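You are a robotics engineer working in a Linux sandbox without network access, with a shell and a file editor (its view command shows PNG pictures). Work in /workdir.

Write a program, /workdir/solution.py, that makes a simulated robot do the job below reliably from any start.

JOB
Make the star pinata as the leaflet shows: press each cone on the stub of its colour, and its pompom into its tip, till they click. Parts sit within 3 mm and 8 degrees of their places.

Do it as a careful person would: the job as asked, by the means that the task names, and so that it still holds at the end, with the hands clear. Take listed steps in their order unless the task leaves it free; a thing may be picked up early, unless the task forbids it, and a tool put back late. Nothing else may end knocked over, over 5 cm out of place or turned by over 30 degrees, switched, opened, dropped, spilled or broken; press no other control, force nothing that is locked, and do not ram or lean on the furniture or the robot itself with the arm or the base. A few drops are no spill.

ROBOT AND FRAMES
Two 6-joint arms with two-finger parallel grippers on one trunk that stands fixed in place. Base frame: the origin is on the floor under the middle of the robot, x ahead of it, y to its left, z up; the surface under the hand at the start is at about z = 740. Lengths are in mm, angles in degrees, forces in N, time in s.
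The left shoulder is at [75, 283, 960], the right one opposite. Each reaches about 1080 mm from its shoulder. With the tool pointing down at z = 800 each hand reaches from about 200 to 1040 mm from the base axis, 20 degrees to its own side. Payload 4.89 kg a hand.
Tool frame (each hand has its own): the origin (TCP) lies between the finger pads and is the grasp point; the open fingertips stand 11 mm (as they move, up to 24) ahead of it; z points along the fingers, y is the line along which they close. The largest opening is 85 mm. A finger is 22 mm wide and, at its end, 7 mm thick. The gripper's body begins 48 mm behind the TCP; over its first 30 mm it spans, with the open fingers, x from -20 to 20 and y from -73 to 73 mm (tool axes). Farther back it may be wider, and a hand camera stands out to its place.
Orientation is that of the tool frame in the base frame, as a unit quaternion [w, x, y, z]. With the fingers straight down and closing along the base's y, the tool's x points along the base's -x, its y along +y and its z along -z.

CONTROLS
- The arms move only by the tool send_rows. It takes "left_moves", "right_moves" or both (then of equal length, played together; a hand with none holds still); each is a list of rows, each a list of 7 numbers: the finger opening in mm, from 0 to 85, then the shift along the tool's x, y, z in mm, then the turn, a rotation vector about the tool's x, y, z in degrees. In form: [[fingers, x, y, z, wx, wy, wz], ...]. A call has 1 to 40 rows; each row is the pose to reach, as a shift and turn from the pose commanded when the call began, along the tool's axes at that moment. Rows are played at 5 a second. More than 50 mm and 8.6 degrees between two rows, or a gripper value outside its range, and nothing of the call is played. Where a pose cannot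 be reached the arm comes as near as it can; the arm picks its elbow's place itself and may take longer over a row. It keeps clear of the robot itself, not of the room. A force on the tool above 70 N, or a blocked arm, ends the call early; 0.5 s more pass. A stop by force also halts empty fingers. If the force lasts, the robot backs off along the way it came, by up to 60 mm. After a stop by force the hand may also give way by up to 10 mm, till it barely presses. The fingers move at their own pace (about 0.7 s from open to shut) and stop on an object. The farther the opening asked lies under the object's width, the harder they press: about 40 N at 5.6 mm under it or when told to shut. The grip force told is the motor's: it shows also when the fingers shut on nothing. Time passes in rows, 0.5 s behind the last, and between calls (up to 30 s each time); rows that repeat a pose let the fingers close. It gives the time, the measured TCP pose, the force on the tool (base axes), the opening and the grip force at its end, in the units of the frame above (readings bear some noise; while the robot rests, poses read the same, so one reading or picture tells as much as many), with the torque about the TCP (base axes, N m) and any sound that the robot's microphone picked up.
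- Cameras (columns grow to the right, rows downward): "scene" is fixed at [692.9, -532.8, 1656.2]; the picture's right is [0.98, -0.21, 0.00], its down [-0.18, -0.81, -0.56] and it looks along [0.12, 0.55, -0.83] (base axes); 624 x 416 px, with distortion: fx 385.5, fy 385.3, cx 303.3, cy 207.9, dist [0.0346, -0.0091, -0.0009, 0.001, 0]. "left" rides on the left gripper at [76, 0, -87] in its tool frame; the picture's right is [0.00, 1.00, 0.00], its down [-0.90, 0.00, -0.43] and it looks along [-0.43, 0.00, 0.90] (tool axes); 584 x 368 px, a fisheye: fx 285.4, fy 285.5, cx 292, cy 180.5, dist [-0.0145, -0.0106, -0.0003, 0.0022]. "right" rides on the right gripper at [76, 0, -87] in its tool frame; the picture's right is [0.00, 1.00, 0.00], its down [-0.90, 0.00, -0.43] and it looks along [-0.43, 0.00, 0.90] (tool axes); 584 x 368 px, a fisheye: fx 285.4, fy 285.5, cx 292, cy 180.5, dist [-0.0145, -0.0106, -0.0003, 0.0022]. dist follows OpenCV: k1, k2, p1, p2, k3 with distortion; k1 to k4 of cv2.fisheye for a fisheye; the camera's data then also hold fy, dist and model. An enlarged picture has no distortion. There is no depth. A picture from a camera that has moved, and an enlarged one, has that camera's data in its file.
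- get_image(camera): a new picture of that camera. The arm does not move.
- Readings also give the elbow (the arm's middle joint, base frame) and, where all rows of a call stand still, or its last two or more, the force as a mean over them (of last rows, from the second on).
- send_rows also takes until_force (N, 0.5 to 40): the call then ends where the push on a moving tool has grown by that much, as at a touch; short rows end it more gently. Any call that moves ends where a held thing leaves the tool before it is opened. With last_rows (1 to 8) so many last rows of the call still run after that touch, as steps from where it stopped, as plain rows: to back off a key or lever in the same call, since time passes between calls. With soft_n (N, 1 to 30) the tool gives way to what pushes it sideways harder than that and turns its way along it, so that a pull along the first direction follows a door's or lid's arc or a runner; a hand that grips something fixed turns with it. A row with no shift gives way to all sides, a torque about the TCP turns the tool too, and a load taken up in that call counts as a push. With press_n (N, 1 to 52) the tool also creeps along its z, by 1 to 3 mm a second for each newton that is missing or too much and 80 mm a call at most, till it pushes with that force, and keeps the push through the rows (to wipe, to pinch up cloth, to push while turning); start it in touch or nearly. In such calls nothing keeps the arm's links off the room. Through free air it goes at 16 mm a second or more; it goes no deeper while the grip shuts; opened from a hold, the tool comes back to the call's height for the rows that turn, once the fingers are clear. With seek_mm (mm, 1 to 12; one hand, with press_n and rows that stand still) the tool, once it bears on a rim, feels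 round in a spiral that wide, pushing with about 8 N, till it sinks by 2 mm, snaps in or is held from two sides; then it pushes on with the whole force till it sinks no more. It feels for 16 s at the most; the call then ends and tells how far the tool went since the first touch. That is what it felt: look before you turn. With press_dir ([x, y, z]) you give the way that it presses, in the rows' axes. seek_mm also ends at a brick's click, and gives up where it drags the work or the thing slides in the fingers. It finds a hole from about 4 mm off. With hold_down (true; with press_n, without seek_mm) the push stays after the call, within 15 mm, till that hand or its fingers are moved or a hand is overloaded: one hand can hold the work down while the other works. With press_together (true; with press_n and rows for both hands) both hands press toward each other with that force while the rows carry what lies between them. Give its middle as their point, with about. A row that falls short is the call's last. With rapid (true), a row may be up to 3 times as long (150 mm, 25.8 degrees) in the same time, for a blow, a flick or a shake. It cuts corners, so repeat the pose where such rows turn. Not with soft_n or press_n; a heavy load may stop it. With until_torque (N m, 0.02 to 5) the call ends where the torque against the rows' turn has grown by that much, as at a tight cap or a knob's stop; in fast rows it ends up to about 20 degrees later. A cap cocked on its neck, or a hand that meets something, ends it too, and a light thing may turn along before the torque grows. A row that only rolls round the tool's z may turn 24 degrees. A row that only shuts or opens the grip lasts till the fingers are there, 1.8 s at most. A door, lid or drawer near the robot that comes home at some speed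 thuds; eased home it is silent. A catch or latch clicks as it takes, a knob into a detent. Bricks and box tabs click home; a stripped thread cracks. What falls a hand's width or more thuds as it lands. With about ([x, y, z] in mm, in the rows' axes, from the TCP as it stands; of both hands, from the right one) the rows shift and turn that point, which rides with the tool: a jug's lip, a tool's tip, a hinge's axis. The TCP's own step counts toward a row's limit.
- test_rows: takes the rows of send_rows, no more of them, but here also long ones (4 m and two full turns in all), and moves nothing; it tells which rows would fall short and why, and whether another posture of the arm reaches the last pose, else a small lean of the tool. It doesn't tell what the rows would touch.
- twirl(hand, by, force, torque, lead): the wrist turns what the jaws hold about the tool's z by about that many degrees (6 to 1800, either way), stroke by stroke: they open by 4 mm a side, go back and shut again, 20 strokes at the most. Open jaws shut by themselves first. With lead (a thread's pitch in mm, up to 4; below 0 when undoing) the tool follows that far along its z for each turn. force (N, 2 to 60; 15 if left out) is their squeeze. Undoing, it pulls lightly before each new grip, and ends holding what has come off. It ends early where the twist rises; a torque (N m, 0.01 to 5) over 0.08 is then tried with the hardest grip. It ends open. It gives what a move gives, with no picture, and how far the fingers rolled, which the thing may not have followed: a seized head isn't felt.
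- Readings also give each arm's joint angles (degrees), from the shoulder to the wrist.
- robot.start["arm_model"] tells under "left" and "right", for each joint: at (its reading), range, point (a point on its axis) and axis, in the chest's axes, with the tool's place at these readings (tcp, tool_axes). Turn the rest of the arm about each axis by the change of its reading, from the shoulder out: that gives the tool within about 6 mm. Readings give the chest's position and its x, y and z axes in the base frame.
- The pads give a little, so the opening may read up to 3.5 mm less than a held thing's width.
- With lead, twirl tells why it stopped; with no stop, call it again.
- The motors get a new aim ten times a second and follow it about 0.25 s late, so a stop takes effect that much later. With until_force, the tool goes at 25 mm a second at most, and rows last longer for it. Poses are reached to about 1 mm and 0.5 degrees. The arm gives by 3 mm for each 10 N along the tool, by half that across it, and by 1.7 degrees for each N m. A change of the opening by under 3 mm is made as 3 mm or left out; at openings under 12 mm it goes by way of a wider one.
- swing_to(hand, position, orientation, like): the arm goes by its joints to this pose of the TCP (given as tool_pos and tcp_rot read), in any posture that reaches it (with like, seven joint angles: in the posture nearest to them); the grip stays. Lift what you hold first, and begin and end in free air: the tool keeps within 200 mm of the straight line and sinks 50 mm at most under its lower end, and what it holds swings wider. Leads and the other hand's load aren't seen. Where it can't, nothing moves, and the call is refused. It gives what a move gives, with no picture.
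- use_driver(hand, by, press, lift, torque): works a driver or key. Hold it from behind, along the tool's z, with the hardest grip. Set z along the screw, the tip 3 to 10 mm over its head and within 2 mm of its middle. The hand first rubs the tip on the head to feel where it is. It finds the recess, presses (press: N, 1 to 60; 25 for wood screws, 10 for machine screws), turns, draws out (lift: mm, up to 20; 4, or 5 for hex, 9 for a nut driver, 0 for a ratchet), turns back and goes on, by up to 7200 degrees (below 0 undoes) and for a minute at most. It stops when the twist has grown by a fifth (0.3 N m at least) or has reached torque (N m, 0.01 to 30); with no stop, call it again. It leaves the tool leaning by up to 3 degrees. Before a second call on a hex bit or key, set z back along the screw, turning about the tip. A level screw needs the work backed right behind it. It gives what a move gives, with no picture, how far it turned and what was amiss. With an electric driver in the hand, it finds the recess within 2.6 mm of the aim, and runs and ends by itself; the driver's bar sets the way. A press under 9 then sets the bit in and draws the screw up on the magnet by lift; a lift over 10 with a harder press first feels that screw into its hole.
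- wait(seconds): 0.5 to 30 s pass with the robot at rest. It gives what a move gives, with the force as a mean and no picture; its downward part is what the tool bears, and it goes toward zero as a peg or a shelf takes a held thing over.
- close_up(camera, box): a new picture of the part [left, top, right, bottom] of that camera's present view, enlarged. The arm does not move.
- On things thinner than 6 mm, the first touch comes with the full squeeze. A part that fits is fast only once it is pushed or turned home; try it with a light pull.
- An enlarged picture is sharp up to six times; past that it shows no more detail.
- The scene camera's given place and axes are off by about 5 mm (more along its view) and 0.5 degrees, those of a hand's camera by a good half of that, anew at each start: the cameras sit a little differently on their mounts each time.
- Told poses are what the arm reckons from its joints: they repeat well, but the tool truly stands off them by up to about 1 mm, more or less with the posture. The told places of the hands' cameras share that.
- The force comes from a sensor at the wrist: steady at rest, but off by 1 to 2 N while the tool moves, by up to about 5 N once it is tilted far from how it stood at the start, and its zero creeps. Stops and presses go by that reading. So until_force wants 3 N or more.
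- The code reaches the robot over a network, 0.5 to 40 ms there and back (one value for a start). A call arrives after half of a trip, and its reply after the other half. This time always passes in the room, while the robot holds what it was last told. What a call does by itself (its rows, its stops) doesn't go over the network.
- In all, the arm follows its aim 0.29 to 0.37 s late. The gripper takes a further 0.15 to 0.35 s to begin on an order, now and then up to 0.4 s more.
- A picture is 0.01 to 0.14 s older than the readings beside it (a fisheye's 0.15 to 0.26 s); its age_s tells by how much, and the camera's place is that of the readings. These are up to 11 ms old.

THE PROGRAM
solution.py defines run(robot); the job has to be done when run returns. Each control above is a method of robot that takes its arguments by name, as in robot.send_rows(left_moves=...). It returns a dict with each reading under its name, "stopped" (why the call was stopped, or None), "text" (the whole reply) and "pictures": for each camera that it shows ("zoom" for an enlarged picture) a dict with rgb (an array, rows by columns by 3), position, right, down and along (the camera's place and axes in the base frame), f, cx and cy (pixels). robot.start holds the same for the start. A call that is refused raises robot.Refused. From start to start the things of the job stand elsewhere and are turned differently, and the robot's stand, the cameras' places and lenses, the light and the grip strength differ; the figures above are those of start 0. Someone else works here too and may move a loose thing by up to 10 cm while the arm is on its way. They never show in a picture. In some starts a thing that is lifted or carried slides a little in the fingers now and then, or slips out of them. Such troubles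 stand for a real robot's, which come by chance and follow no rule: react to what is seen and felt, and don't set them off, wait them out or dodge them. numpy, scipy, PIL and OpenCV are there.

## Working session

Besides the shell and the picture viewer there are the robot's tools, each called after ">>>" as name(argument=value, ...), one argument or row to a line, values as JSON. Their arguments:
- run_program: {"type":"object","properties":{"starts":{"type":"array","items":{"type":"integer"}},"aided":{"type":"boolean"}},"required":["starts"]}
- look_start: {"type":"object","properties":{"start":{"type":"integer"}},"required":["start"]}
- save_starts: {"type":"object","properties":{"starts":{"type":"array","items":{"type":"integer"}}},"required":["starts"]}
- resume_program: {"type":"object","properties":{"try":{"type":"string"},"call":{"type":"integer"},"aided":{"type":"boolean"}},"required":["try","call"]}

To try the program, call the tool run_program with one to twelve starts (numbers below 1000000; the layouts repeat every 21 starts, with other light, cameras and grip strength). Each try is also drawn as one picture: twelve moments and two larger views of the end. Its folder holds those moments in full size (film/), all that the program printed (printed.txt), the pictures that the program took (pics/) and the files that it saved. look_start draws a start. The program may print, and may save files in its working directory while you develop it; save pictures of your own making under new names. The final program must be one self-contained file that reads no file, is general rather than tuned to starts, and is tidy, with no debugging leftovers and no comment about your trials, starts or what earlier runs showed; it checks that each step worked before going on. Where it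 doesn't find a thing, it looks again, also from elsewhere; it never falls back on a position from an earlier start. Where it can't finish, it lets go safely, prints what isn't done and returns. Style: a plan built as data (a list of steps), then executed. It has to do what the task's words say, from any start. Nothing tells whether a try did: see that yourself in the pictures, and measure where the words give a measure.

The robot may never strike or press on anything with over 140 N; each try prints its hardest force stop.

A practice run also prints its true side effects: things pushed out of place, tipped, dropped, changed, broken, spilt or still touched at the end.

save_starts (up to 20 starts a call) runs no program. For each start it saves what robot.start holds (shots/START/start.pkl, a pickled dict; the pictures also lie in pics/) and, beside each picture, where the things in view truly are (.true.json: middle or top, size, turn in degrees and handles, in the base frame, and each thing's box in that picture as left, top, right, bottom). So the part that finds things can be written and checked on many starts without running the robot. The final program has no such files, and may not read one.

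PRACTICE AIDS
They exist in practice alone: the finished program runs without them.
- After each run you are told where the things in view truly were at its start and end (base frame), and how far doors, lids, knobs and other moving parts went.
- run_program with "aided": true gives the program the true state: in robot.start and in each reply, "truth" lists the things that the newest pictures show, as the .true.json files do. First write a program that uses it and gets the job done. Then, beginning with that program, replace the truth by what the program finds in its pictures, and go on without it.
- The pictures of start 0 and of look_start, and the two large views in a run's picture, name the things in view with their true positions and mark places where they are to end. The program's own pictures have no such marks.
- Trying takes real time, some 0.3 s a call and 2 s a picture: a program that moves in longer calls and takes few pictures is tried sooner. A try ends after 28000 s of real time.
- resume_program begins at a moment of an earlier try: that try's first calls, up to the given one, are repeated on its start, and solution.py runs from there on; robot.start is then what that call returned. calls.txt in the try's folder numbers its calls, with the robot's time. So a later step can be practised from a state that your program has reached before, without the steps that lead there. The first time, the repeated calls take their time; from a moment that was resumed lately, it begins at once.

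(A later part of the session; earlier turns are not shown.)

```bash
cd /workdir && cat src/60_work.py
```

```text
# ------------------------------------------------------------------ the work

def name_of(part):
    return f"the {part[1]} {part[0]}"


def middle_of(part, pose):
    return pose.p + pose.z * CONE[-1][0] / 2 * (part[0] == "cone")


def misfit(pose, seat, along=0.0):
    """How far a point on a part's axis lies beside its seat's axis, how far out the part is, and its lean."""
    return (norm(seat.inverse().apply(pose.p + along * pose.z)[:2]), float((pose.p - seat.p) @ seat.z), angle(pose.z, seat.z))


class Maker:
    """Carries out the plan's steps. A step raises Trouble unless it is seen or felt to have worked."""

    def __init__(self, robot):
        self.rig, self.world = Rig(robot), World()
        self.hands = list(self.rig.hands.values())
        self.overview = []  # the pictures of the last survey
        self.holder, self.spot = None, None  # the hand that holds the pot, the pot's place for the work
        self.sights = []  # the directions from which the present joint has been watched

    # -------------------------------------------------------------- moving about

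    def go(self, hand, goal, opening=None, settle=1, margin=15.0):
        """Takes a clear way to the goal; tells whether there was one."""
        route = find_route(self.world, hand, goal, hand.gap if opening is None else opening, margin)
        if route:
            hand.opening, hand.way_back = hand.opening if opening is None else opening, route[-2::-1] + [hand.pose]
            if not hand.move(*route, settle=settle):
                self.check_load(hand)
                raise Trouble(f"the {hand.side} hand was stopped on its way")
        return bool(route)

    def get_to(self, hand, goal, opening=None, settle=1):
        """Like go, but if need be the other hand makes way, or this one goes round by its place of rest."""
        other = self.rig.other(hand)
        for aside in [None] + [each for each in (other, hand) if each is not self.holder and not each.load]:
            if aside and not any(self.go(aside, rest_pose(aside), settle=0, margin=margin) for margin in (15.0, 6.0)):
                continue
            if self.go(hand, goal, opening, settle):
                return True
        return self.go(hand, goal, opening, settle, margin=6.0)

    def travel(self, hand, goal, opening=None, settle=1):
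        if not self.get_to(hand, goal, opening, settle):
            raise Trouble(f"the {hand.side} hand finds no clear way")

    def park(self, hand):
        """Takes the hand out of the way, unless it is."""
        self.let_go(hand)
        if hand.pose.p[1] * hand.arm.side < 330 or hand.pose.p[2] < 1050:
            self.travel(hand, rest_pose(hand), settle=0)

    def view_from(self, hand, target, wishes, reserved=(), **options):
        """Goes to the best place for a look at the target, off the other hand's reserved poses; tells whether it did."""
        for room in (18.0, 8.0) if reserved else (0.0,):
            places = viewpoints(hand, target, wishes, self.world.solids(hands=[self.rig.other(hand)]), **options)
            places = (pose for pose in places if hand.keeps_off(pose, reserved, room))
            if any(self.go(hand, pose, VIEWING, settle=2) for pose in itertools.islice(places, 6)):
                return True
        return False

    # -------------------------------------------------------------- looking

    def survey(self):
        """Finds everything on the table, from further places too as long as something is missing."""
        self.overview = []
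        for places in SURVEYS:
            for hand in self.hands:
                self.park(self.rig.other(hand))
                for x, y in places:
                    pose = Pose(np.array([x, y * hand.arm.side, 1150.0]), frame(heading(0, -86), heading(180)))
                    if self.go(hand, within_reach(hand.arm, pose), 85.0, settle=2):
                        self.overview.append(hand.look())
            if self.notice() and len(self.world.loose) + len(self.world.fitted) == len(PARTS):
                return
        if not self.notice():
            raise Trouble("the pot is not in sight")

    def notice(self):
        """Reads the survey's pictures; tells whether they show the pot."""
        world = self.world
        pot = find_pot(self.overview, world.fitted)
        if pot is None:
            return False
        world.pot = pot
        world.leaflet = world.leaflet or find_leaflet(self.overview)
        world.table = find_table(self.overview) if world.table is None else world.table
        views = [view.without(world.covers()) for view in self.overview]
        world.loose = {}
        for colour in COLOURS:
            rest = views
            for kind in [kind for kind in SEAT if (kind, colour) not in world.fitted]:
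                score, pose = find_part(rest, kind, colour)
                if score > (0.5 if kind == "cone" else 0.4):
                    world.loose[kind, colour] = pose
                    rest = [view.without([pose.apply(1.15 * OUTLINE[kind])]) for view in views]  # one patch is not two parts
        for kind in BOARDS:
            places = [pose.p for part, pose in world.loose.items() if part[0] == kind]
            near = world.boards[kind].p if kind in world.boards else np.median(places, axis=0) if places else None
            board = None if near is None else find_board(views, kind, near)
            if board:
                world.boards[kind] = board
        return world.table is not None

    def calibrate(self):
        """Learns how the hand cameras sit on their mounts, from views of the pot."""
        world, views = self.world, []
        for hand in self.hands:
            self.park(self.rig.other(hand))
            side, home = hand.arm.side, azimuth_of(hand.arm.base - world.pot.p)
            for aside, rise, distance, roll in CALIBRATION:
                wishes = [(farther / 50 + abs(higher) / 10 + 2 * (1 - share), heading(home + side * aside * share, rise + higher),
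                           distance + farther) for farther in (0, 50, 110, 180) for higher in (0, 12, -10) for share in (1, 0.5)]
                if self.view_from(hand, world.pot.p, wishes, rolls=(side * roll,)):
                    views.append(hand.look(world.pot.p + 12 * UP, 88))
        pot, errors = fit_cameras(views, world.pot)
        sides, scores = [view.side for view in views], [pot_likeness(view, pot, []) for view in views]
        if any(sides.count(hand.side) < 3 for hand in self.hands) or min(scores) < 0.8 or np.mean(scores) < 0.9:
            raise Trouble("the views of the pot do not agree")
        for hand in self.hands:
            hand.mount_error = errors[hand.side]
        for view in self.overview:
            view.correct(errors[view.side])
        self.notice()
        world.pot = pot

    def locate_pot(self, hand):
        """Finds the pot anew from where the hand is."""
        world = self.world
        score, pot = refit_pot(hand.look(world.pot.p + 15 * UP, 135 if world.fitted else 95), world.pot, world.fitted)
        if score < 0.75:
            view = hand.look()
            found = find_pot([view], world.fitted)
            if found and pot_likeness(view, found, world.fitted) > max(score, 0.6):
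                pot = found
            elif score < 0.6:
                raise Trouble("the pot is not where it was")
        world.pot = pot

    def locate(self, part, views):
        """Finds a loose part and its neighbours in close views; gives the views that agree on it."""
        world = self.world
        score, pose = find_part(views, *part, prior=world.loose[part])
        if len(views) > 1 and (score < 0.5 or any((likeness([view], rough_pieces(*part), pose) or 1) < 0.45 for view in views)):
            return self.locate(part, views[-1:])
        if score < 0.5:
            return []
        world.loose[part] = pose
        for other, before in list(world.loose.items()):
            if other != part and norm(before.p - pose.p) < 260:
                score, now = find_part(views, *other, prior=before)
                if score > 0.6 and norm(now.p - before.p) < 140:
                    world.loose[other] = now
            now = world.loose[other]
            if other[0] == "pompom" and norm(now.p - pose.p) < 60:
                unhidden = [view.without(world.ledges(now.p)) for view in views]
                world.loose[other] = resting_pompom(unhidden, other[1], now.p, world.ground(now.p))
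        return views

    def joint_views(self, hand):
        """A picture by this hand and one by the other of the held part at its joint."""
        part, load = hand.load
        target = (self.world.joint(part) + middle_of(part, hand.pose.times(load))) / 2
        return [each.look(target, 80 if part[0] == "cone" else 45) for each in (hand, self.rig.other(hand))]

    def measure(self, hand):
        """Finds the held part and the pot anew; tells whether both were seen."""
        world, (part, load) = self.world, hand.load
        poses = find_held(self.joint_views(hand), part, hand.pose.times(load), hand.pose, upright(world.pot), world.fitted)
        if poses:
            hand.load, world.pot = (part, load_pose(hand.pose, poses[0])), poses[1]
        return bool(poses)

    def way_left(self, hand):
        """How far the held part, which has been slid on, still is from its seat."""
        world, (part, load) = self.world, hand.load
        views, pose = self.joint_views(hand), hand.pose.times(load)
        pose, world.pot = fit_joint(views, part, pose, align(views, part, pose, upright(world.pot), world.fitted), world.fitted)
        beside, out, _ = misfit(pose, world.seat(part))
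        return out if beside < 4 and (likeness(views, part_pieces(*part), pose) or 0) > 0.45 else math.inf

    # -------------------------------------------------------------- the pot

    def hold(self, hand, azimuth, lean):
        """Takes the pot by its top, with the camera and the hand's lean towards the azimuth."""
        world = self.world
        tool, width, way = pot_grip(world, azimuth, lean)
        if angle(hand.pose.z, tool.z) > 3:
            self.let_go(hand)
        if hand is self.holder:
            if angle(hand.pose.R[:, 0], tool.R[:, 0]) < 5:
                return
            self.holder = None
            hand.set_gap(width + 18)
            if not hand.move(tool, turn=20.0):
                raise Trouble("the hand was stopped at the pot")
        else:
            for _ in range(3):
                self.travel(hand, tool.shifted(way * UP), width + 18, settle=2)
                self.locate_pot(hand)
                tool = pot_grip(world, azimuth, lean)[0]
                if norm((tool.p - hand.pose.p)[:2]) < 8:
                    break
            above = hand.pose
            if not hand.move(tool.shifted((way - 8) * UP), tool, step=5.0, until_force=7):
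                hand.move(above)
                raise Trouble("the hand met something at the pot")
        hand.set_gap(width - SQUEEZE["cone"] - 0.7 if ("cone", TOP) in world.fitted else 0)
        self.holder = hand
        if not hand.firm_up() or abs(hand.gap - width) > 4.5:
            raise Trouble("the fingers did not shut on the pot")

    def let_go(self, hand):
        if hand is self.holder:
            _, width, way = pot_grip(self.world)
            hand.set_gap(width + 18)
            self.holder = None
            hand.move(hand.pose.shifted(way * UP), step=25.0, settle=0)

    def shift_pot(self, hand, place, turn):
        """Slides the pot to a place and turns it by so many degrees."""
        world, other = self.world, self.rig.other(hand)
        yaw = azimuth_of(world.pot.R[:, 0]) + turn
        self.let_go(other)
        swept = Solids()
        for share in np.linspace(0, 1, 13):
            swept.add_pot(slid(world.pot, np.r_[(place - world.pot.p)[:2], turn] * share), world.fitted)
        swept.balls += [np.r_[p, 125.0] for p in np.linspace(world.pot.p, place, 3) + 200 * UP]
        if swept.clearance(other.balls(other.pose, other.gap)) < 15:
            self.park(other)
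        hold = pot_hold(world, hand.arm, place, turn, hand.pose if hand is self.holder else None)
        if hold is None:
            raise Trouble("the pot is out of reach")
        self.hold(hand, *hold)
        turn += wrap(yaw - turn - azimuth_of(world.pot.R[:, 0]))
        grip, path = hand.pose.inverse().times(world.pot), pot_path(world.pot, place, turn, hand.pose)
        middle = len(path) // 2 if abs(turn) > 140 else 0  # a call's rows stay under half a turn
        done = hand.play(path[:middle]) and hand.play(path[middle:] + path[-1:] * 2)
        world.pot = upright(hand.pose.times(grip))
        if not done:
            raise Trouble("the pot would not move")
        self.locate_pot(hand)
        if norm((world.pot.p - place)[:2]) > 12:
            raise Trouble("the pot did not follow the hand")

    def station(self, kind):
        """Slides the pot to where both hands can work at it, clear of the parts of this kind."""
        world = self.world
        self.spot = choose_station(world, kind, self.hands)
        if self.spot is None:
            raise Trouble("there is no free place for the pot")
        if norm((self.spot - world.pot.p)[:2]) > 15:
            # A pot that is pulled straight by its top tips over; one that turns meanwhile slides lightly.
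            places = np.linspace(world.pot.p, self.spot, 1 + math.ceil(norm(self.spot - world.pot.p) / 40))[1:]
            sides = [pose.p[1] - world.pot.p[1] for part, pose in world.loose.items() if part[0] == kind]
            holds = {hand: pot_hold(world, hand.arm, places[0], 100.0) for hand in self.hands[::-1 if sum(sides) > 0 else 1]}
            hand = min(holds, key=lambda hand: holds[hand][1] if holds[hand] else math.inf)
            for place, turn in zip(places, itertools.cycle((100.0, -100.0))):
                self.shift_pot(hand, place, turn)

    def present(self, part, hand):
        """The other hand turns the part's joint towards this hand, and makes way."""
        world, helper = self.world, self.rig.other(hand)
        self.let_go(hand)
        if self.spot is None or norm((self.spot - world.pot.p)[:2]) > 25:
            self.station(part[0])
        if part[1] != TOP:
            yaw = hand.arm.side * SERVING + 60 * RING.index(part[1])
            for _ in range(4):  # the pot may lag behind the fingers
                turn = wrap(yaw - azimuth_of(world.pot.R[:, 0]))
                if abs(turn) < 8:
                    break
                self.shift_pot(helper, world.pot.p, turn)
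            else:
                raise Trouble("the pot does not turn with the hand")
        self.park(helper)

    # -------------------------------------------------------------- the parts

    def look_for(self, part, hand, views):
        """Adds a picture from where the hand is to the views of a loose part, and finds it in them."""
        world = self.world
        close = hand.look(middle_of(part, world.loose[part]), 85 if part[0] == "cone" else 50)
        views = self.locate(part, views[-2:] + [close.without(world.covers())])
        if not views and not self.locate(part, [hand.look().without(world.covers())]):
            raise Trouble(f"{name_of(part)} is not where it was")
        return views

    def approach(self, part, hand, to_set):
        """Brings the hand before a loose part, looking till it is sure of it; gives the grasp, or None."""
        world, views, grasp = self.world, [], None
        for _ in range(6):
            pose = world.loose[part]
            if grasp and not self.go(hand, grasp.tool.backed(APPROACH), grasp.opening, settle=2):
                world.failed.append(grasp.tool)
                grasp = None
            if not grasp:
                wishes = [wish for wish in finding_wishes(part[0], pose, hand.arm)
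                          if all(angle(wish[1], view.camera.p - pose.p) > 25 for view in views)]
                if not self.view_from(hand, middle_of(part, pose), wishes):
                    return None
            before, views = grasp, self.look_for(part, hand, views)
            grasp = choose_grasp(world, part, world.loose[part], hand, to_set, steady=bool(before)) if views else None
            if len(views) > 1:
                if grasp is None:
                    return None
                ready = grasp.tool.backed(APPROACH)
                if norm(ready.p - hand.pose.p) < 30 and norm(spin_of(ready.R.T @ hand.pose.R)) < 25:
                    self.travel(hand, ready, grasp.opening, settle=0)
                    return grasp
        raise Trouble(f"the views of {name_of(part)} do not agree")

    def take(self, part, hand, grasp):
        """Goes in, shuts the fingers on the part and lifts it."""
        world, ready = self.world, hand.pose
        hand.move(grasp.tool, step=5.0, until_force=5)
        if norm(hand.pose.p - grasp.tool.p) < 2.5:
            load = load_pose(hand.pose, world.loose[part])
            width = pinched_width(part[0], load)
            hand.set_gap(width - SQUEEZE[part[0]])
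            if hand.firm_up() and abs(hand.gap - width) < 4.5:
                hand.load = (part, load)
                del world.loose[part]
                hand.move(*lifting_path(world, hand), step=14.0, settle=0)
                return self.check_load(hand)
            hand.set_gap(max(grasp.opening, hand.gap + 6))
        world.failed.append(grasp.tool)
        hand.move(ready, step=15.0)
        raise Trouble(f"the fingers did not get round {name_of(part)}")

    def check_load(self, hand):
        """Makes sure that a hand with a load still has it."""
        if hand.load and not hand.firm_up():
            part, hand.load = hand.load[0], None
            raise Trouble(f"{name_of(part)} slipped out of the fingers")

    def release(self, hand):
        """Lets go of the load and backs off; gives the pose at which it was left."""
        pose, hand.load = hand.pose.times(hand.load[1]), None
        hand.set_gap(hand.gap + RELEASE + 1)
        hand.move(hand.pose.backed(APPROACH), step=14.0, settle=0)
        return pose

    def put_down(self, hand, worker):
        """Lays the held part on a free spot where the worker can take it well."""
        world, part = self.world, hand.load[0]
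        for tool in itertools.islice(landing_poses(world, hand, worker), 6):
            if self.go(hand, tool.shifted(25 * UP)):
                self.check_load(hand)
                hand.move(tool.shifted(-5 * UP), step=3.0, settle=0, until_force=4)
                world.loose[part] = self.release(hand)
                return
        raise Trouble(f"there is no place to put {name_of(part)} down")

    def fetch(self, part, hand):
        """Takes the part so that it can be set on; one that lies badly is first laid elsewhere."""
        for _ in range(4):
            grasp = self.approach(part, hand, to_set=True)
            if grasp:
                self.take(part, hand, grasp)
                if grasp.direct:
                    return
                self.put_down(hand, hand)
            else:
                self.free(part, hand)
                self.present(part, hand)
        raise Trouble(f"{name_of(part)} can't be taken well")

    def free(self, part, worker):
        """Gets a part that the worker can't take into the open, or else one of its neighbours out of the way."""
        world, helper = self.world, self.rig.other(worker)

        def apart(other):
            return norm(middle_of(other, world.loose[other]) - middle_of(part, world.loose[part]))

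        near = [other for other in sorted(world.loose, key=apart) if apart(other) < 130]
        for other, hand in itertools.product(near[:4], (worker, helper)):
            if choose_grasp(world, other, world.loose[other], hand):
                self.park(self.rig.other(hand))
                grasp = self.approach(other, hand, to_set=False)
                if grasp:
                    self.take(other, hand, grasp)
                    return self.put_down(hand, worker)
        self.spot = None
        raise Trouble(f"{name_of(part)} is out of the fingers' reach")

    def watch(self, hand, seated):
        """Takes the other hand to a new sight of the held part's joint, clear of this hand's ways; gives its place."""
        helper, joint = self.rig.other(hand), self.world.joint(hand.load[0])
        if not self.view_from(helper, joint, watching_wishes(self.world, hand, self.sights), [seated, seated.backed(APPROACH)]):
            raise Trouble("there is no place to watch from")
        self.sights.append(helper.pose.times(helper.mount).p - joint)
        return helper.pose.p

    def line_up(self, part, hand):
        """Brings the held part before its joint, correcting by both cameras; gives the tool's pose for its seat."""
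        world, helper, kind = self.world, self.rig.other(hand), part[0]
        lead, near, tolerance = (0.0, STANDOFF, 3.0) if kind == "cone" else (-PEG_END, 5.0, 1.0)
        aligned, lookout = False, None
        for looks in range(8):
            setting = setting_pose(world, part, hand.load[1], hand, hand.gap, 0.0 if looks else 1.0, hand.pose if looks else None)
            if setting is None:
                raise Trouble(f"{name_of(part)} lies badly in the fingers")
            seated = setting[1]
            goal = seated.shifted(world.seat(part).z * (OVERLAP[kind] + (near if looks else STANDOFF)))
            if aligned and norm(spin_of(goal.R.T @ hand.pose.R)) < 8:
                hand.move(goal, step=4.0, turn=3.0)
                return seated
            if not helper.keeps_off(helper.pose, [goal, seated]):
                self.park(helper)
            self.travel(hand, goal, settle=2)
            self.check_load(hand)
            if looks in (0, 3, 5) or norm(helper.pose.p - lookout) > 5:
                lookout = self.watch(hand, seated)
            if not self.measure(hand):
                self.locate_pot(helper)
                lookout = self.watch(hand, seated)
                if not self.measure(hand):
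                    raise Trouble(f"{name_of(part)} is not seen before its joint")
            beside, out, lean = misfit(hand.pose.times(hand.load[1]), world.seat(part), lead)
            aligned = beside < tolerance and lean < 4 and abs(out - OVERLAP[kind] - near) < 4
        raise Trouble(f"{name_of(part)} does not line up")

    def set_on(self, part, hand):
        """Slides the held part on, presses it till it clicks, and only then lets go of it."""
        self.sights = []
        for _ in range(3):
            seated = self.line_up(part, hand)
            before, clicks = hand.pose, self.rig.clicks
            hand.move(seated, step=2.5, until_force=5)
            out = self.way_left(hand)
            if self.rig.clicks == clicks and out < 6:
                self.press(part, hand, out)
            if self.rig.clicks > clicks:
                self.world.fitted.append(part)
                self.release(hand)
                return
            hand.move(before, step=4.0)
        raise Trouble(f"{name_of(part)} does not click")

    def press(self, part, hand, out):
        """Pushes the held part, which is so far out, till it clicks; the other hand pushes on the far side of the pot."""
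        rig, helper = self.rig, self.rig.other(hand)
        axis = self.world.seat(part).z
        ways = {hand: -axis}
        if part[1] != TOP:
            tool = backing_pose(self.world, part, helper, hand)
            if tool is None or not self.get_to(helper, tool.backed(8), 0.0, settle=0):
                return
            helper.move(tool.backed(-1), step=2.0, until_force=3)
            ways[helper] = tool.z
        clicks, start, rest = rig.clicks, hand.pose.p, {each: each.force for each in ways}

        def push_with(force, most):
            lacking = {each: force - (rest[each] - each.force) @ way for each, way in ways.items()}
            rig.nudge({each: way * min(lacking[each] * GIVE, most) for each, way in ways.items()})

        for force in PUSHES:
            push_with(force, 3.5)
            if rig.clicks > clicks or (start - hand.pose.p) @ axis > out + 4:
                break
        push_with(0, 0)
        if helper in ways:
            helper.move(helper.pose.backed(CLEAR), step=20.0, settle=0)

    def check(self, part, hand):
        """Makes sure by eye that a part that has clicked sits at its place."""
        world, (kind, colour) = self.world, part
        for again in (False, True):
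            middle = middle_of(part, world.seat(part))
            if again and not self.view_from(hand, middle, finding_wishes(kind, world.seat(part), hand.arm)):
                break
            view = hand.look(middle, 110 if kind == "cone" else 60)
            others = [each for each in world.fitted if each != part]
            pot = align([view], part, world.seat(part), upright(world.pot), others)
            pose, pot = fit_joint([view], part, pot.times(stub_pose(colour, SEAT[kind])), pot, others)
            seat = pot.times(stub_pose(colour, SEAT[kind]))
            aside = norm(cross(pose.p - seat.p, unit(view.camera.p - seat.p)))  # one picture tells little of depth
            seen = (likeness([view], part_pieces(*part), pose) or 0) > 0.55
            if seen and aside < 3 and (kind == "pompom" or angle(pose.z, seat.z) < 8):
                world.pot = upright(pot)
                return
        if not seen:
            world.fitted.remove(part)
        raise Trouble(f"{name_of(part)} is not seen at its place")

    def fit(self, kind, colour):
        """Puts one part on and presses it till it clicks."""
        world, part = self.world, (kind, colour)
        if part not in world.fitted + list(world.loose):
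            raise Trouble(f"{name_of(part)} is not in sight")
        hand = self.hands[bool(world.loose.get(part, world.pot).p[1] < world.pot.p[1])]
        if part not in world.fitted:
            self.present(part, hand)
            self.fetch(part, hand)
            self.set_on(part, hand)
        self.check(part, hand)

    def inspect(self):
        """Looks once more at the finished star."""
        world, missing = self.world, set(PARTS)
        for hand in self.hands:
            self.park(self.rig.other(hand))
            home = azimuth_of(hand.arm.base - world.pot.p)
            wishes = [(abs(rise - 62) / 20 + distance / 200, heading(home, rise), distance)
                      for rise in (62, 50) for distance in (400, 340)]
            if self.view_from(hand, world.pot.p + 40 * UP, wishes, rolls=(0,)):
                self.locate_pot(hand)
                view = hand.look(world.pot.p + 40 * UP, 200)
                missing -= {part for part in PARTS if (likeness([view], part_pieces(*part), world.seat(part)) or 0) > 0.3}
        if missing:
            raise Trouble(" and ".join(map(name_of, sorted(missing))) + " can't be seen on the star")

    # -------------------------------------------------------------- after trouble

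    def clear_hands(self):
        """Leaves both hands empty and out of the way."""
        for hand in self.hands:
            if hand.load and not hand.grips:
                hand.load = None
            if hand.load:
                self.park(self.rig.other(hand))
                self.put_down(hand, hand)
        for hand in sorted(self.hands, key=lambda hand: hand is self.holder):
            try:
                self.park(hand)
            except Trouble:  # with no clear way known, the hand feels its way back and up
                hand.move(hand.pose.backed(40), hand.pose.backed(40).shifted(40 * UP), step=5.0, until_force=6)
                self.park(hand)

    def recover(self):
        self.clear_hands()
        self.survey()


def carry_out(maker, step):
    """Tries a step, after trouble again with a fresh look; tells whether it worked."""
    name, *arguments = step
    for attempt in range(ATTEMPTS):
        try:
            if attempt:
                maker.recover()
            getattr(maker, name)(*arguments)
            return True
        except Exception as trouble:  # whatever went wrong, the hands have yet to be cleared
            print(f"{' '.join(step)}: {trouble}")
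    return False


def run(robot):
    maker = Maker(robot)
    left = list(itertools.dropwhile(lambda step: carry_out(maker, step), PLAN))
    try:
        maker.clear_hands()
    except Exception as trouble:
        print(f"The hands are not clear: {trouble}")
    print("Not done: " + ", ".join(" ".join(step) for step in left) if left else "The star pinata is finished.")
```

```bash
cd /workdir && cat src/50_plan.py
```

```text
# ------------------------------------------------------------------ planning

class World:
    """What is known of the things on the table. A part is named (kind, colour)."""

    def __init__(self):
        self.pot, self.fitted, self.loose = None, [], {}
        self.boards, self.leaflet, self.table = {}, None, None
        self.failed = []  # tool poses of grasps that were blocked or came up empty

    def seat(self, part):
        """The pose of a part that is home."""
        return self.pot.times(stub_pose(part[1], SEAT[part[0]]))

    def joint(self, part):
        """Where a part first meets what takes it."""
        seat = self.seat(part)
        return seat.p + seat.z * (OVERLAP["cone"] if part[0] == "cone" else -BALL_FLAT)

    def ground(self, point):
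        """The level of what lies under a point."""
        return max([TABLE] + [pose.p[2] for kind, pose in self.boards.items()
                              if np.abs(pose.inverse().apply(point)[:2]).max() < BOARDS[kind][0] / 2])

    def ledges(self, point):
        """The tops of the boards that are high enough to hide a pompom at this point."""
        corners = np.array(list(itertools.product((-1, 1), (-1, 1), [0])))
        return [pose.apply(corners * (BOARDS[kind][0] / 2 + 2)) for kind, pose in self.boards.items()
                if pose.p[2] > self.ground(point) + BALL]

    def inland(self, point):
        """How far a point lies inside the table's edge."""
        return cv2.pointPolygonTest(self.table, (float(point[0]), float(point[1])), True)

    def peril(self, point):
        """From 0 to 1, how readily a part that falls from this point bounces off the table."""
        return math.exp(-max(self.inland(point), 0) / (8 + 0.2 * max(point[2] - TABLE, 0)))

    def solids(self, skip=(), hands=(), floor=TABLE):
        solids = Solids(floor)
        if self.pot and "pot" not in skip:
            solids.add_pot(self.pot, [part for part in self.fitted if part not in skip])
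        for part, pose in self.loose.items():
            if part not in skip:
                solids.add_part(part[0], pose)
        for kind, pose in self.boards.items():
            side, thickness = BOARDS[kind]
            solids.boxes.append((pose.backed(thickness / 2), np.array([side, side, thickness]) / 2))
        if self.leaflet:
            solids.boxes.append(self.leaflet)
        for hand in hands:
            solids.balls += hand.bulk(hand.pose)
        return solids

    def covers(self):
        """Convex bodies that stand in the way of a look for loose parts."""
        bodies = [piece.points * 1.06 for piece in pot_pieces(self.fitted)]
        bodies += [sphere(100) * (POT_RADIUS + 5), revolve([(-POT_HEIGHT, POT_RADIUS + 2), (-50.0, 25.0)])]
        bodies = [self.pot.apply(points) for points in bodies]
        if self.leaflet:
            pose, half = self.leaflet
            bodies.append(pose.apply(list(itertools.product(*zip(-half, half)))))
        return bodies


def within_reach(arm, pose):
    """The pose, drawn towards the arm's base as far as it takes to reach it."""
    inward = unit((arm.base - pose.p) * [1, 1, 0])
    return next((pose.shifted(inward * by) for by in range(0, 301, 20) if arm.reaches(pose.shifted(inward * by))), None)


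def rest_pose(hand):
    return Pose(np.array([500.0, 400.0 * hand.arm.side, 1100.0]), frame(-UP, heading(180)))


def room_at(hand, solids, poses, gap, least=0.0, slack=0.0):
    """The least clearance of hand and arm at the poses, or the first one under least; -inf out of reach."""
    room = math.inf
    for pose in poses:
        room = min(room, solids.clearance(hand.balls(pose, gap)) if hand.arm.reaches(pose, slack) else -math.inf)
        if room < least:
            break
    return room


def find_route(world, hand, goal, opening, margin):
    """Poses to pass on a clear way to the goal, the goal included; None if there is none."""
    start, gaps, solids = hand.pose, {round(hand.gap), round(opening)}, world.solids(hands=[hand.rig.other(hand)])

    def room(pose, gap):
        return solids.clearance(hand.balls(pose, gap, hand.load)) if hand.arm.reaches(pose, 4.0) else -math.inf

    ends, known, costs = {gap: [(pose.p, room(pose, gap)) for pose in (start, goal)] for gap in gaps}, {}, {}

    def needed(pose, gap):
        """Near its ends a way may be as tight as they are."""
        return min(margin, *(max(min(tight - 1.5, 0.6 * tight), -30) + 0.12 * norm(pose.p - p) for p, tight in ends[gap]))

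    def clear(a, b):
        if (id(a), id(b)) not in known:
            at, count = hand.arm.path(a, b, 20.0, 8.0)
            poses = map(at, np.linspace(0, 1, count + 1)[1:])
            known[id(a), id(b)] = all(room(pose, gap) > needed(pose, gap) for pose in poses for gap in gaps)
        return known[id(a), id(b)]

    def raised(pose, height):
        return pose if pose.p[2] > height - 20 else within_reach(hand.arm, Pose(np.r_[pose.p[:2], height], pose.R))

    def cost(a, b):
        """The rows from a to b; with a load, those near the table's edge count many times."""
        if (id(a), id(b)) not in costs:
            peril = np.mean([world.peril(p) for p in np.linspace(a.p, b.p, 9)[1::2]]) if hand.load else 0.0
            costs[id(a), id(b)] = (5 + hand.arm.path(a, b, 42.0, 7.5)[1]) * (1 + 25 * peril)
        return costs[id(a), id(b)]

    def way_out(pose):
        ways = [-pose.z, UP] + [heading(azimuth, 25) for azimuth in range(0, 360, 45)]
        return pose.shifted(70 * max(ways, key=lambda way: sum(min(room(pose.shifted(by * way), gap), by) / by
                                                               for by in (10, 30, 70) for gap in gaps)))

    routes, rest = [[]], rest_pose(hand)
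    if hand.load and norm(goal.p - start.p) > 80 and world.inland(start.p) < 130:
        for azimuth, by, rise in itertools.product((0, 45, -45), (50, 100), (0, 35, 70)):
            inward = start.shifted(by * heading(azimuth) + rise * UP)
            routes += [[inward], [inward, raised(inward, goal.p[2])], [inward, raised(inward, goal.p[2] + 60)]]
    elif clear(start, goal):
        return [goal]
    leave, arrive = way_out(start), way_out(goal)
    for height in (900, 960, 1020, 1080, 1140):
        up, down = raised(start, height), raised(goal, height)
        routes += [[up], [down], [up, down], [leave, down], [up, arrive], [up, rest, down],
                   [leave, raised(leave, height), down], [leave, raised(leave, height), raised(arrive, height), arrive],
                   hand.way_back + [down], hand.way_back + [raised(arrive, height), arrive]]
    routes = [[pose for pose, before in zip(route, [start] + route) if pose is not before and pose is not goal] + [goal]
              for route in routes + [[leave], [arrive], [leave, arrive], hand.way_back + [arrive]] if all(route)]
    if hand.load:  # what is carried stays over the table
        routes = [route for route in routes if min(pose.p[0] for pose in route) > min(start.p[0], goal.p[0]) - 50]
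    routes.sort(key=lambda route: sum(map(cost, [start] + route, route)))
    return next((route for route in routes if all(map(clear, [start] + route, route))), None)


def viewpoints(hand, target, wishes, solids, rolls=(0, 45, -45, 90, -90, 135, -135)):
    """Tool poses, best first, for a look at the target; wishes are (cost, direction, distance)."""
    now, toward = hand.pose, unit((hand.arm.base - target) * [1, 1, 0]) - 0.5 * UP
    options = []
    for cost, direction, distance in wishes:
        hindrance = max(0.0, 16 - solids.distance(target + np.outer(np.arange(40, distance, 10), direction)).min()) / 8
        for roll in rolls:
            pose = hand.aim(target, direction, distance, spin(direction * roll) @ toward)
            if hand.arm.reaches(pose):
                effort = abs(hand.arm.roll(pose) - hand.arm.roll(now)) + angle(pose.z, now.z) + norm(pose.p - now.p) / 6
                options.append((cost + hindrance + effort / 250, pose))
    ranked = (pose for _, pose in sorted(options, key=lambda option: option[0]))
    return (pose for pose in ranked if room_at(hand, solids, [pose], hand.gap) > 20)


def load_pose(tool, pose):
    """A part's pose in the tool frame, with its free roll set so that its x faces the hand."""
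    held = tool.inverse().times(pose)
    return Pose(held.p, frame(held.z, -UP - [0.01, 0, 0]))


def pinched_width(kind, load):
    """The width at which the pads meet a part that has this pose in the tool frame."""
    if kind == "pompom":
        return 2 * BALL
    pad = np.array(list(itertools.product(np.linspace(-11, 11, 23), [load.p[1]], fingertip(40) - np.arange(38))))
    x, y, s = load.inverse().apply(pad).T
    return 2 * math.sqrt(max(0.0, (np.interp(s, *zip(*CONE), left=0.0, right=0.0) ** 2 - x * x - y * y).max()))


def usual_sight(part, hand):
    """The direction from which the other hand best sees this one set a part on."""
    azimuth, rise = (225, 25) if part[1] == TOP else (SERVING + 90, 38)
    return heading(hand.arm.side * azimuth, rise)


def lack_of_depth(first, second):
    """The cost of two lines of sight that are too alike to tell a place in depth."""
    return max(0, abs(angle(first, second) - 90) - 35) / 25


def setting_pose(world, part, load, hand, width, least, near=None):
    """(cost, tool pose with the load at its seat) that leaves the least room and lets both cameras see; or None.

    With near, an earlier choice, small corrections stay small.
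    """
    kind, seat, joint = part[0], world.seat(part), world.joint(part)
    if pinched_width(kind, load) > 2 * cone_radius(15 + 1.5 * least):
        return None  # fingers on a cone's collar slide under the push; on its taper they wedge
    solids, usual = world.solids(), usual_sight(part, hand)
    sight = joint + seat.z * (80 if kind == "cone" else 20) + np.outer(np.arange(8, 140, 4.0), usual)
    options, best = [], None
    turns = np.arange(-180, 180, 10) + (azimuth_of(seat.R.T @ near.times(load).R[:, 0]) if near else 0)
    for turn in turns:
        tool = Pose(seat.p, seat.R @ spin([0, 0, turn])).times(load.inverse())
        if tool.z[2] < -0.05 and hand.arm.reaches(tool, 3.0 - least):
            joints, own = hand.arm.joints(tool), tool.times(hand.mount).p - joint
            cost = angle(tool.z, -UP) / 120 + abs(joints[5]) / 400 + abs(joints[4] - 90) / 150 + hand.arm.strain(tool) / 2
            cost += lack_of_depth(own, usual) + (kind == "pompom") * max(0, 55 - angle(own, seat.z)) / 25
            options.append((cost + (norm(spin_of(near.R.T @ tool.R)) / 25 if near else 0), tool))
    for cost, tool in sorted(options, key=lambda option: option[0]):
        if best and cost > best[0]:
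            break
        outside = tool.shifted(seat.z * (OVERLAP[kind] + STANDOFF))
        backs = (25,) if near and norm(spin_of(near.R.T @ tool.R)) < 15 else (25, 50)
        room = room_at(hand, solids, [tool, outside, *map(tool.backed, backs)], width + RELEASE, least, 5.0)
        if room > least and solids.clearance(placed(hand_balls(width), tool)) > least - 0.5:
            skin = outside.apply(hand_balls(width)[::3, :3])
            cost += max(0, 6 - room) / 10 + max(0, 8 - np.linalg.norm(skin[:, None] - sight, axis=2).min()) / 6
            best = (cost, tool) if not best or cost < best[0] else best
    return best


Grasp = namedtuple("Grasp", "cost tool opening width direct")


def grasp_options(kind, pose):
    """Ways to pinch a part across its axis: (cost, tool pose, opening, width at the pads, the way's name)."""
    axis, down = pose.z, frame(pose.z, -UP)[:, 0]
    upright = angle(axis, UP) < 25
    rolls = range(-180, 180, 15) if upright else (0, 10, -10, 20, -20, 32, -32, 45, -45)
    # A spot is (place on the axis, its way ahead of the tool's origin, its way off the pads' middle, cost).
    if kind == "cone":
        leans, easiest = ((28, 36, 45, 60), 36) if upright else ((50, 60, 68, 76, 85, 95, 105, 120), 76)
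        spots = ((38, 12, 0, 0.0), (38, 17, 0, 0.3), (52, 17, 0, 0.7), (52, 20, 0, 1.2), (14, 14, 0, 0.2))
        twists, margins = (180,) if upright else (0, 180), ((7.0, 0.0), (4.0, 0.5))
    else:
        leans, easiest = ((0, 14, 28), 28) if upright else ((40, 53, 66, 80, 95, 110), 66)
        spots = ((0, 15.5, 0, 0.0), (0, 18.5, 0, 0.3), (0, 20, 0, 0.8), (0, 19, 4.5, 1.4), (0, 19, -4.5, 1.4), (0, 22, 0, 2.8))
        twists = (180, 0) if upright else (180, 168, -168, 155, -155, 135, -135, 110, -110, 90, -90, 60, -60, 25, -25, 0)
        margins = ((5.0, 0.0), (3.0, 0.5))
    for lean, roll in itertools.product(leans, rolls):
        side, c, s = spin(axis * roll) @ down, math.cos(math.radians(lean)), math.sin(math.radians(lean))
        plain = frame(side * s - axis * c, axis * s + side * c)
        tilt = angle(plain[:, 2], -UP)
        for twist in twists if tilt < 60 else ():
            axes = plain @ spin([0, 0, twist])
            cost = abs(lean - easiest) / 60 + tilt / 100 + min(abs(wrap(twist - twists[0])) / 50, 0.6)
            cost += 0 if upright else abs(roll) / 50
            if kind == "cone":  # seen along its axis, a cone mirrors the table and loses its colour
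                cost += max(0, 38 - angle(axes @ EYE, axis)) / 25
            for (place, ahead, off, spot_cost), (margin, tight_cost) in itertools.product(spots, margins):
                width = 2 * (cone_radius(place - 11) if kind == "cone" else BALL)
                tool = Pose(pose.p + axis * place - axes @ [off, 0, ahead], axes)
                yield cost + spot_cost + tight_cost, tool, width + 2 * margin, width, (lean, twist, place, ahead, off)


def choose_grasp(world, part, pose, hand, to_set=False, steady=False):
    """The best clear grasp; if the part is to be set on, a grasp is direct that allows it."""
    solids, itself = world.solids(skip=[part], hands=[hand.rig.other(hand)]), Solids(-math.inf)
    itself.add_part(part[0], pose)
    now, turns, settings, options, best = hand.pose, {}, {}, [], None
    for cost, tool, *rest in grasp_options(part[0], pose):
        if id(tool.R) not in turns:
            turns[id(tool.R)] = angle(tool.z, now.z) + abs(hand.arm.roll(tool) - hand.arm.roll(now))
        cost += sum(1.5 for other in world.failed if norm(other.p - tool.p) < 12 and abs(other.R[:, 1] @ tool.R[:, 1]) > 0.9)
        options.append((cost + turns[id(tool.R)] / (60 if steady else 900), tool, *rest))
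    for cost, tool, opening, width, way in sorted(options, key=lambda option: option[0]):
        if best and cost > best.cost:
            break
        fingers = placed(hand_balls(opening), tool)
        if solids.clearance(fingers[fingers[:, 3] == 0]) < 1.5 or itself.clearance(fingers) < 1.5:
            continue
        poses = [tool.backed(by) for by in (0, 12, 30, APPROACH)]
        room = min(room_at(hand, solids, poses, opening), room_at(hand, solids, [tool, tool.shifted(LIFT * UP)], width - 2),
                   itself.clearance(placed(hand_balls(width), tool)) + 4)
        if room < 1.5:
            continue
        cost += 0.3 * max(0, 4 - room) + 0.1 * max(0, 7 - room_at(hand, solids, poses[:1], opening))
        cost += 0 if steady else hand.arm.strain(tool) / 2
        if to_set and way not in settings and (not best or cost < best.cost):
            settings[way] = setting_pose(world, part, load_pose(tool, pose), hand, width - 2, 3.0)
        cost += 0 if not to_set else settings[way][0] if settings.get(way) else 3.0
        if not best or cost < best.cost:
            best = Grasp(cost, tool, opening, width, bool(settings.get(way)))
    return best


def lifting_path(world, hand):
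    """Tool poses that lift the hand's load; one that lies under or in its neighbour is first drawn out."""
    solids, tool = world.solids(floor=-math.inf), hand.pose

    def snags(way):
        shifts = [way * share for share in (0.3, 0.6, 1)] + [way + UP * by for by in (8, 16, 24)]
        return sum(max(0, -1 - solids.clearance(hand.balls(tool.shifted(shift), hand.gap, hand.load))) for shift in shifts)

    way = min([8 * UP] + [30 * heading(azimuth, 8) for azimuth in range(0, 360, 20)], key=lambda way: snags(way) + norm(way) / 4)
    return tool.shifted(way), tool.shifted(way + UP * (LIFT - way[2]))


def landing_poses(world, hand, worker):
    """Tool poses, best first, that lay the held part on a free spot in the worker's easy reach."""
    (kind, _), load = hand.load
    around, solids = world.solids(floor=-math.inf), world.solids(hands=[hand.rig.other(hand)])
    spots = np.array(list(itertools.product(np.arange(640, 960, 20.0), np.arange(-600, 601, 20.0), [TABLE + 15])))
    free = around.distance(spots) - (60 if kind == "cone" else 28)
    far = np.linalg.norm((spots - worker.arm.base)[:, :2], axis=1)
    off = worker.arm.side * (spots[:, 1] - world.pot.p[1])
    inland = np.array([world.inland(spot) for spot in spots])
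    costs = (np.maximum(0, 40 - free) / 20 + np.maximum(0, far - 780) / 50 + np.maximum(0, 230 - off) / 40
             + np.maximum(0, 120 - inland) / 30 + np.linalg.norm(spots - hand.pose.p, axis=1) / 500)
    rests = [(-11.0, 46.0), (90.0, 0.0)] if kind == "cone" else [(24.0, 0.0), (0.0, 0.0), (-20.0, 0.0), (60.0, 0.0)]
    turns, options = list(itertools.product(range(-180, 180, 30), range(-90, 91, 15))), []

    def lowered(pose, balls, gap):
        return pose.shifted(UP * (TABLE + gap - (pose.apply(balls[:, :3])[:, 2] - balls[:, 3]).min()))

    for index in [i for i in np.argsort(costs) if free[i] > 12 and inland[i] > 70][:6]:
        home = azimuth_of(worker.arm.base - spots[index]) + (0 if kind == "cone" else 180)
        for (order, (rise, middle)), (azimuth, roll) in itertools.product(enumerate(rests), turns):
            axis = heading(home + azimuth, rise)
            pose = Pose(spots[index] - axis * middle, frame(axis, UP + 1e-2 * heading(home + azimuth + 180)) @ spin([0, 0, roll]))
            tool = lowered(pose, part_balls(kind), 1.0).times(load.inverse())
            if angle(tool.z, -UP) < 55:
                options.append((costs[index] + 0.6 * order + angle(tool.z, -UP) / 60 + max(0, abs(azimuth) - 60) / 90, tool))
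        for azimuth in range(0, 360, 45):  # if nothing else will do, the fingers point straight down
            tool = Pose(spots[index], frame(-UP, heading(azimuth)))
            options.append((costs[index] + 9, lowered(tool, np.vstack([hand_balls(0), placed(part_balls(kind), load)]), 2.5)))
    ranked = (tool for _, tool in sorted(options, key=lambda option: option[0]))
    return (tool for tool in ranked
            if room_at(hand, solids, [tool, tool.backed(APPROACH), tool.shifted(LIFT * UP)], hand.gap + RELEASE) > 1.5)


def choose_station(world, kind, hands):
    """Where the pot serves best: in both hands' reach and away from the parts of this kind."""
    pot = world.pot.p
    others, leaflet = world.solids(skip=["pot"], floor=-math.inf), Solids(-math.inf)
    leaflet.boxes = [world.leaflet] if world.leaflet else []
    waiting = [pose.p + pose.z * 40 * (kind == "cone") for part, pose in world.loose.items() if part[0] == kind]

    def room(points):
        return np.minimum(others.distance(points - UP * (POT_HEIGHT - 5)) - POT_RADIUS, others.distance(points) - 90)

    spots = np.array(list(itertools.product(np.arange(660, 860, 10.0), np.arange(-200, 201, 10.0), [pot[2]])))
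    apart = np.linalg.norm((spots[:, None] - np.reshape(waiting, (-1, 3)))[..., :2], axis=2).min(1, initial=math.inf)
    costs = (np.maximum(0, 250 - apart) + 1.2 * np.abs(spots[:, 0] - 750) + 0.15 * np.linalg.norm(spots - pot, axis=1)
             + 2 * np.maximum(0, 35 - room(spots)) + 3 * np.maximum(0, 220 - leaflet.distance(spots + 60 * UP)))
    for spot in spots[np.argsort(costs)]:
        above = Pose(np.r_[spot[:2], pot[2] + 215], frame(-UP, heading(180)))
        way = room(np.linspace(pot, spot, 12))
        if (way[-1] > 10 and way.min() > min(6, way[0] - 1) and world.inland(spot) > POT_RADIUS + 25
                and all(hand.arm.reaches(above) for hand in hands)):
            return spot
    return None


def pot_grip(world, azimuth=180.0, lean=0.0):
    """(tool pose, width, way down) for a hold on the top stub or its cone; camera and lean are towards the azimuth."""
    if ("cone", TOP) in world.fitted:
        height, width, way = SEAT["cone"] + 27, 2 * cone_radius(27), 70.0
    else:
        height, width, way = FLANGE[1][0] + 1.5 + lean / 5, 2 * PLUG[0][1], 40.0
    tips = Pose(world.pot.p + UP * height, frame(-UP, heading(azimuth)) @ spin([0, -lean, 0]))
    return tips.backed(fingertip(width)), width, way


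def pot_path(pot, place, turn, tool):
    """Tool poses that slide the held pot to a place and turn it by so many degrees."""
    count = max(2, math.ceil(max(norm(place - pot.p) / 18, abs(turn) / 7.5)))
    grip = pot.inverse().times(tool)
    return [slid(pot, np.r_[(place - pot.p)[:2], turn] * t).times(grip) for t in eased(count)]


def follows(arm, poses):
    """Whether the arm reaches all poses without its last joint passing its stop."""
    return all(map(arm.reaches, poses)) and np.abs(np.diff([arm.roll(pose) for pose in poses])).max(initial=0) < 60


def pot_hold(world, arm, place, turn, now=None):
    """The most upright hold, as (azimuth, lean), for sliding and turning the pot so; or None. Now is the present one."""
    azimuths = [azimuth_of(now.R[:, 0])] if now else []
    azimuths += [180 - turn / 2 + aside for aside in (0, 30, -30, 60, -60, 90, -90)]
    for lean, azimuth in itertools.product((0, 12, 24), azimuths):
        tool, _, way = pot_grip(world, azimuth, lean)
        path = [tool] + pot_path(world.pot, place, turn, tool)
        if follows(arm, [path[0].shifted(way * UP), *path, path[-1].shifted(way * UP)]):
            return azimuth, lean
    return None


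def backing_pose(world, part, helper, worker):
    """The tool pose at which the shut fingers touch the end of the spike opposite the part's; or None."""
    colour = RING[(RING.index(part[1]) + 3) % 6]
    length = max([PLUG[-1][0]] + [SEAT[kind] + OUTER_END[kind] for kind in SEAT if (kind, colour) in world.fitted])
    end, solids = world.pot.times(stub_pose(colour, length + fingertip(0))), world.solids(hands=[worker])
    poses = [helper.arm.rolled(end.p, -end.z, roll) for roll in range(-150, 151, 15)]
    poses.sort(key=lambda pose: abs(helper.arm.roll(pose) - helper.arm.roll(helper.pose)))
    return next((pose for pose in poses if helper.arm.reaches(pose.backed(-GIVE * max(PUSHES)))
                 and room_at(helper, solids, [pose.backed(by) for by in (12, CLEAR)], 0) > 9), None)


def watching_wishes(world, hand, used):
    """From where the other hand best sees this one's load at its joint: from the side, and not as it did before."""
    part = hand.load[0]
    axis, own, usual = world.seat(part).z, hand.pose.times(hand.mount).p - world.joint(part), usual_sight(part, hand)
    ways = [heading(azimuth_of(usual) + aside, rise) for aside in range(0, 360, 15) for rise in (14, 26, 38, 50, 62)]
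    return [(angle(way, usual) / 60 + lack_of_depth(own, way) + 2 * sum(angle(way, other) < 20 for other in used)
             + 10 * max(0, hand.arm.side * way[1]) + (distance - 260) / 200, way, distance)  # each arm keeps to its side
            for way in ways if abs(way @ axis) < 0.5 for distance in (260, 310)]


def finding_wishes(kind, pose, arm):
    """From where a loose part is best seen: from well above, and a cone from its side."""
    home, nearest = azimuth_of(arm.base - pose.p), 250 if kind == "cone" else 200
    ways = [(abs(aside) / 150 + abs(rise - 58) / 60, heading(home + aside, rise))
            for aside in range(-90, 91, 30) for rise in (58, 75)]
    return [(cost + farther / 150 + (kind == "cone") * abs(way @ pose.z), way, nearest + farther)
            for cost, way in ways for farther in (0, 70, 150)]
```

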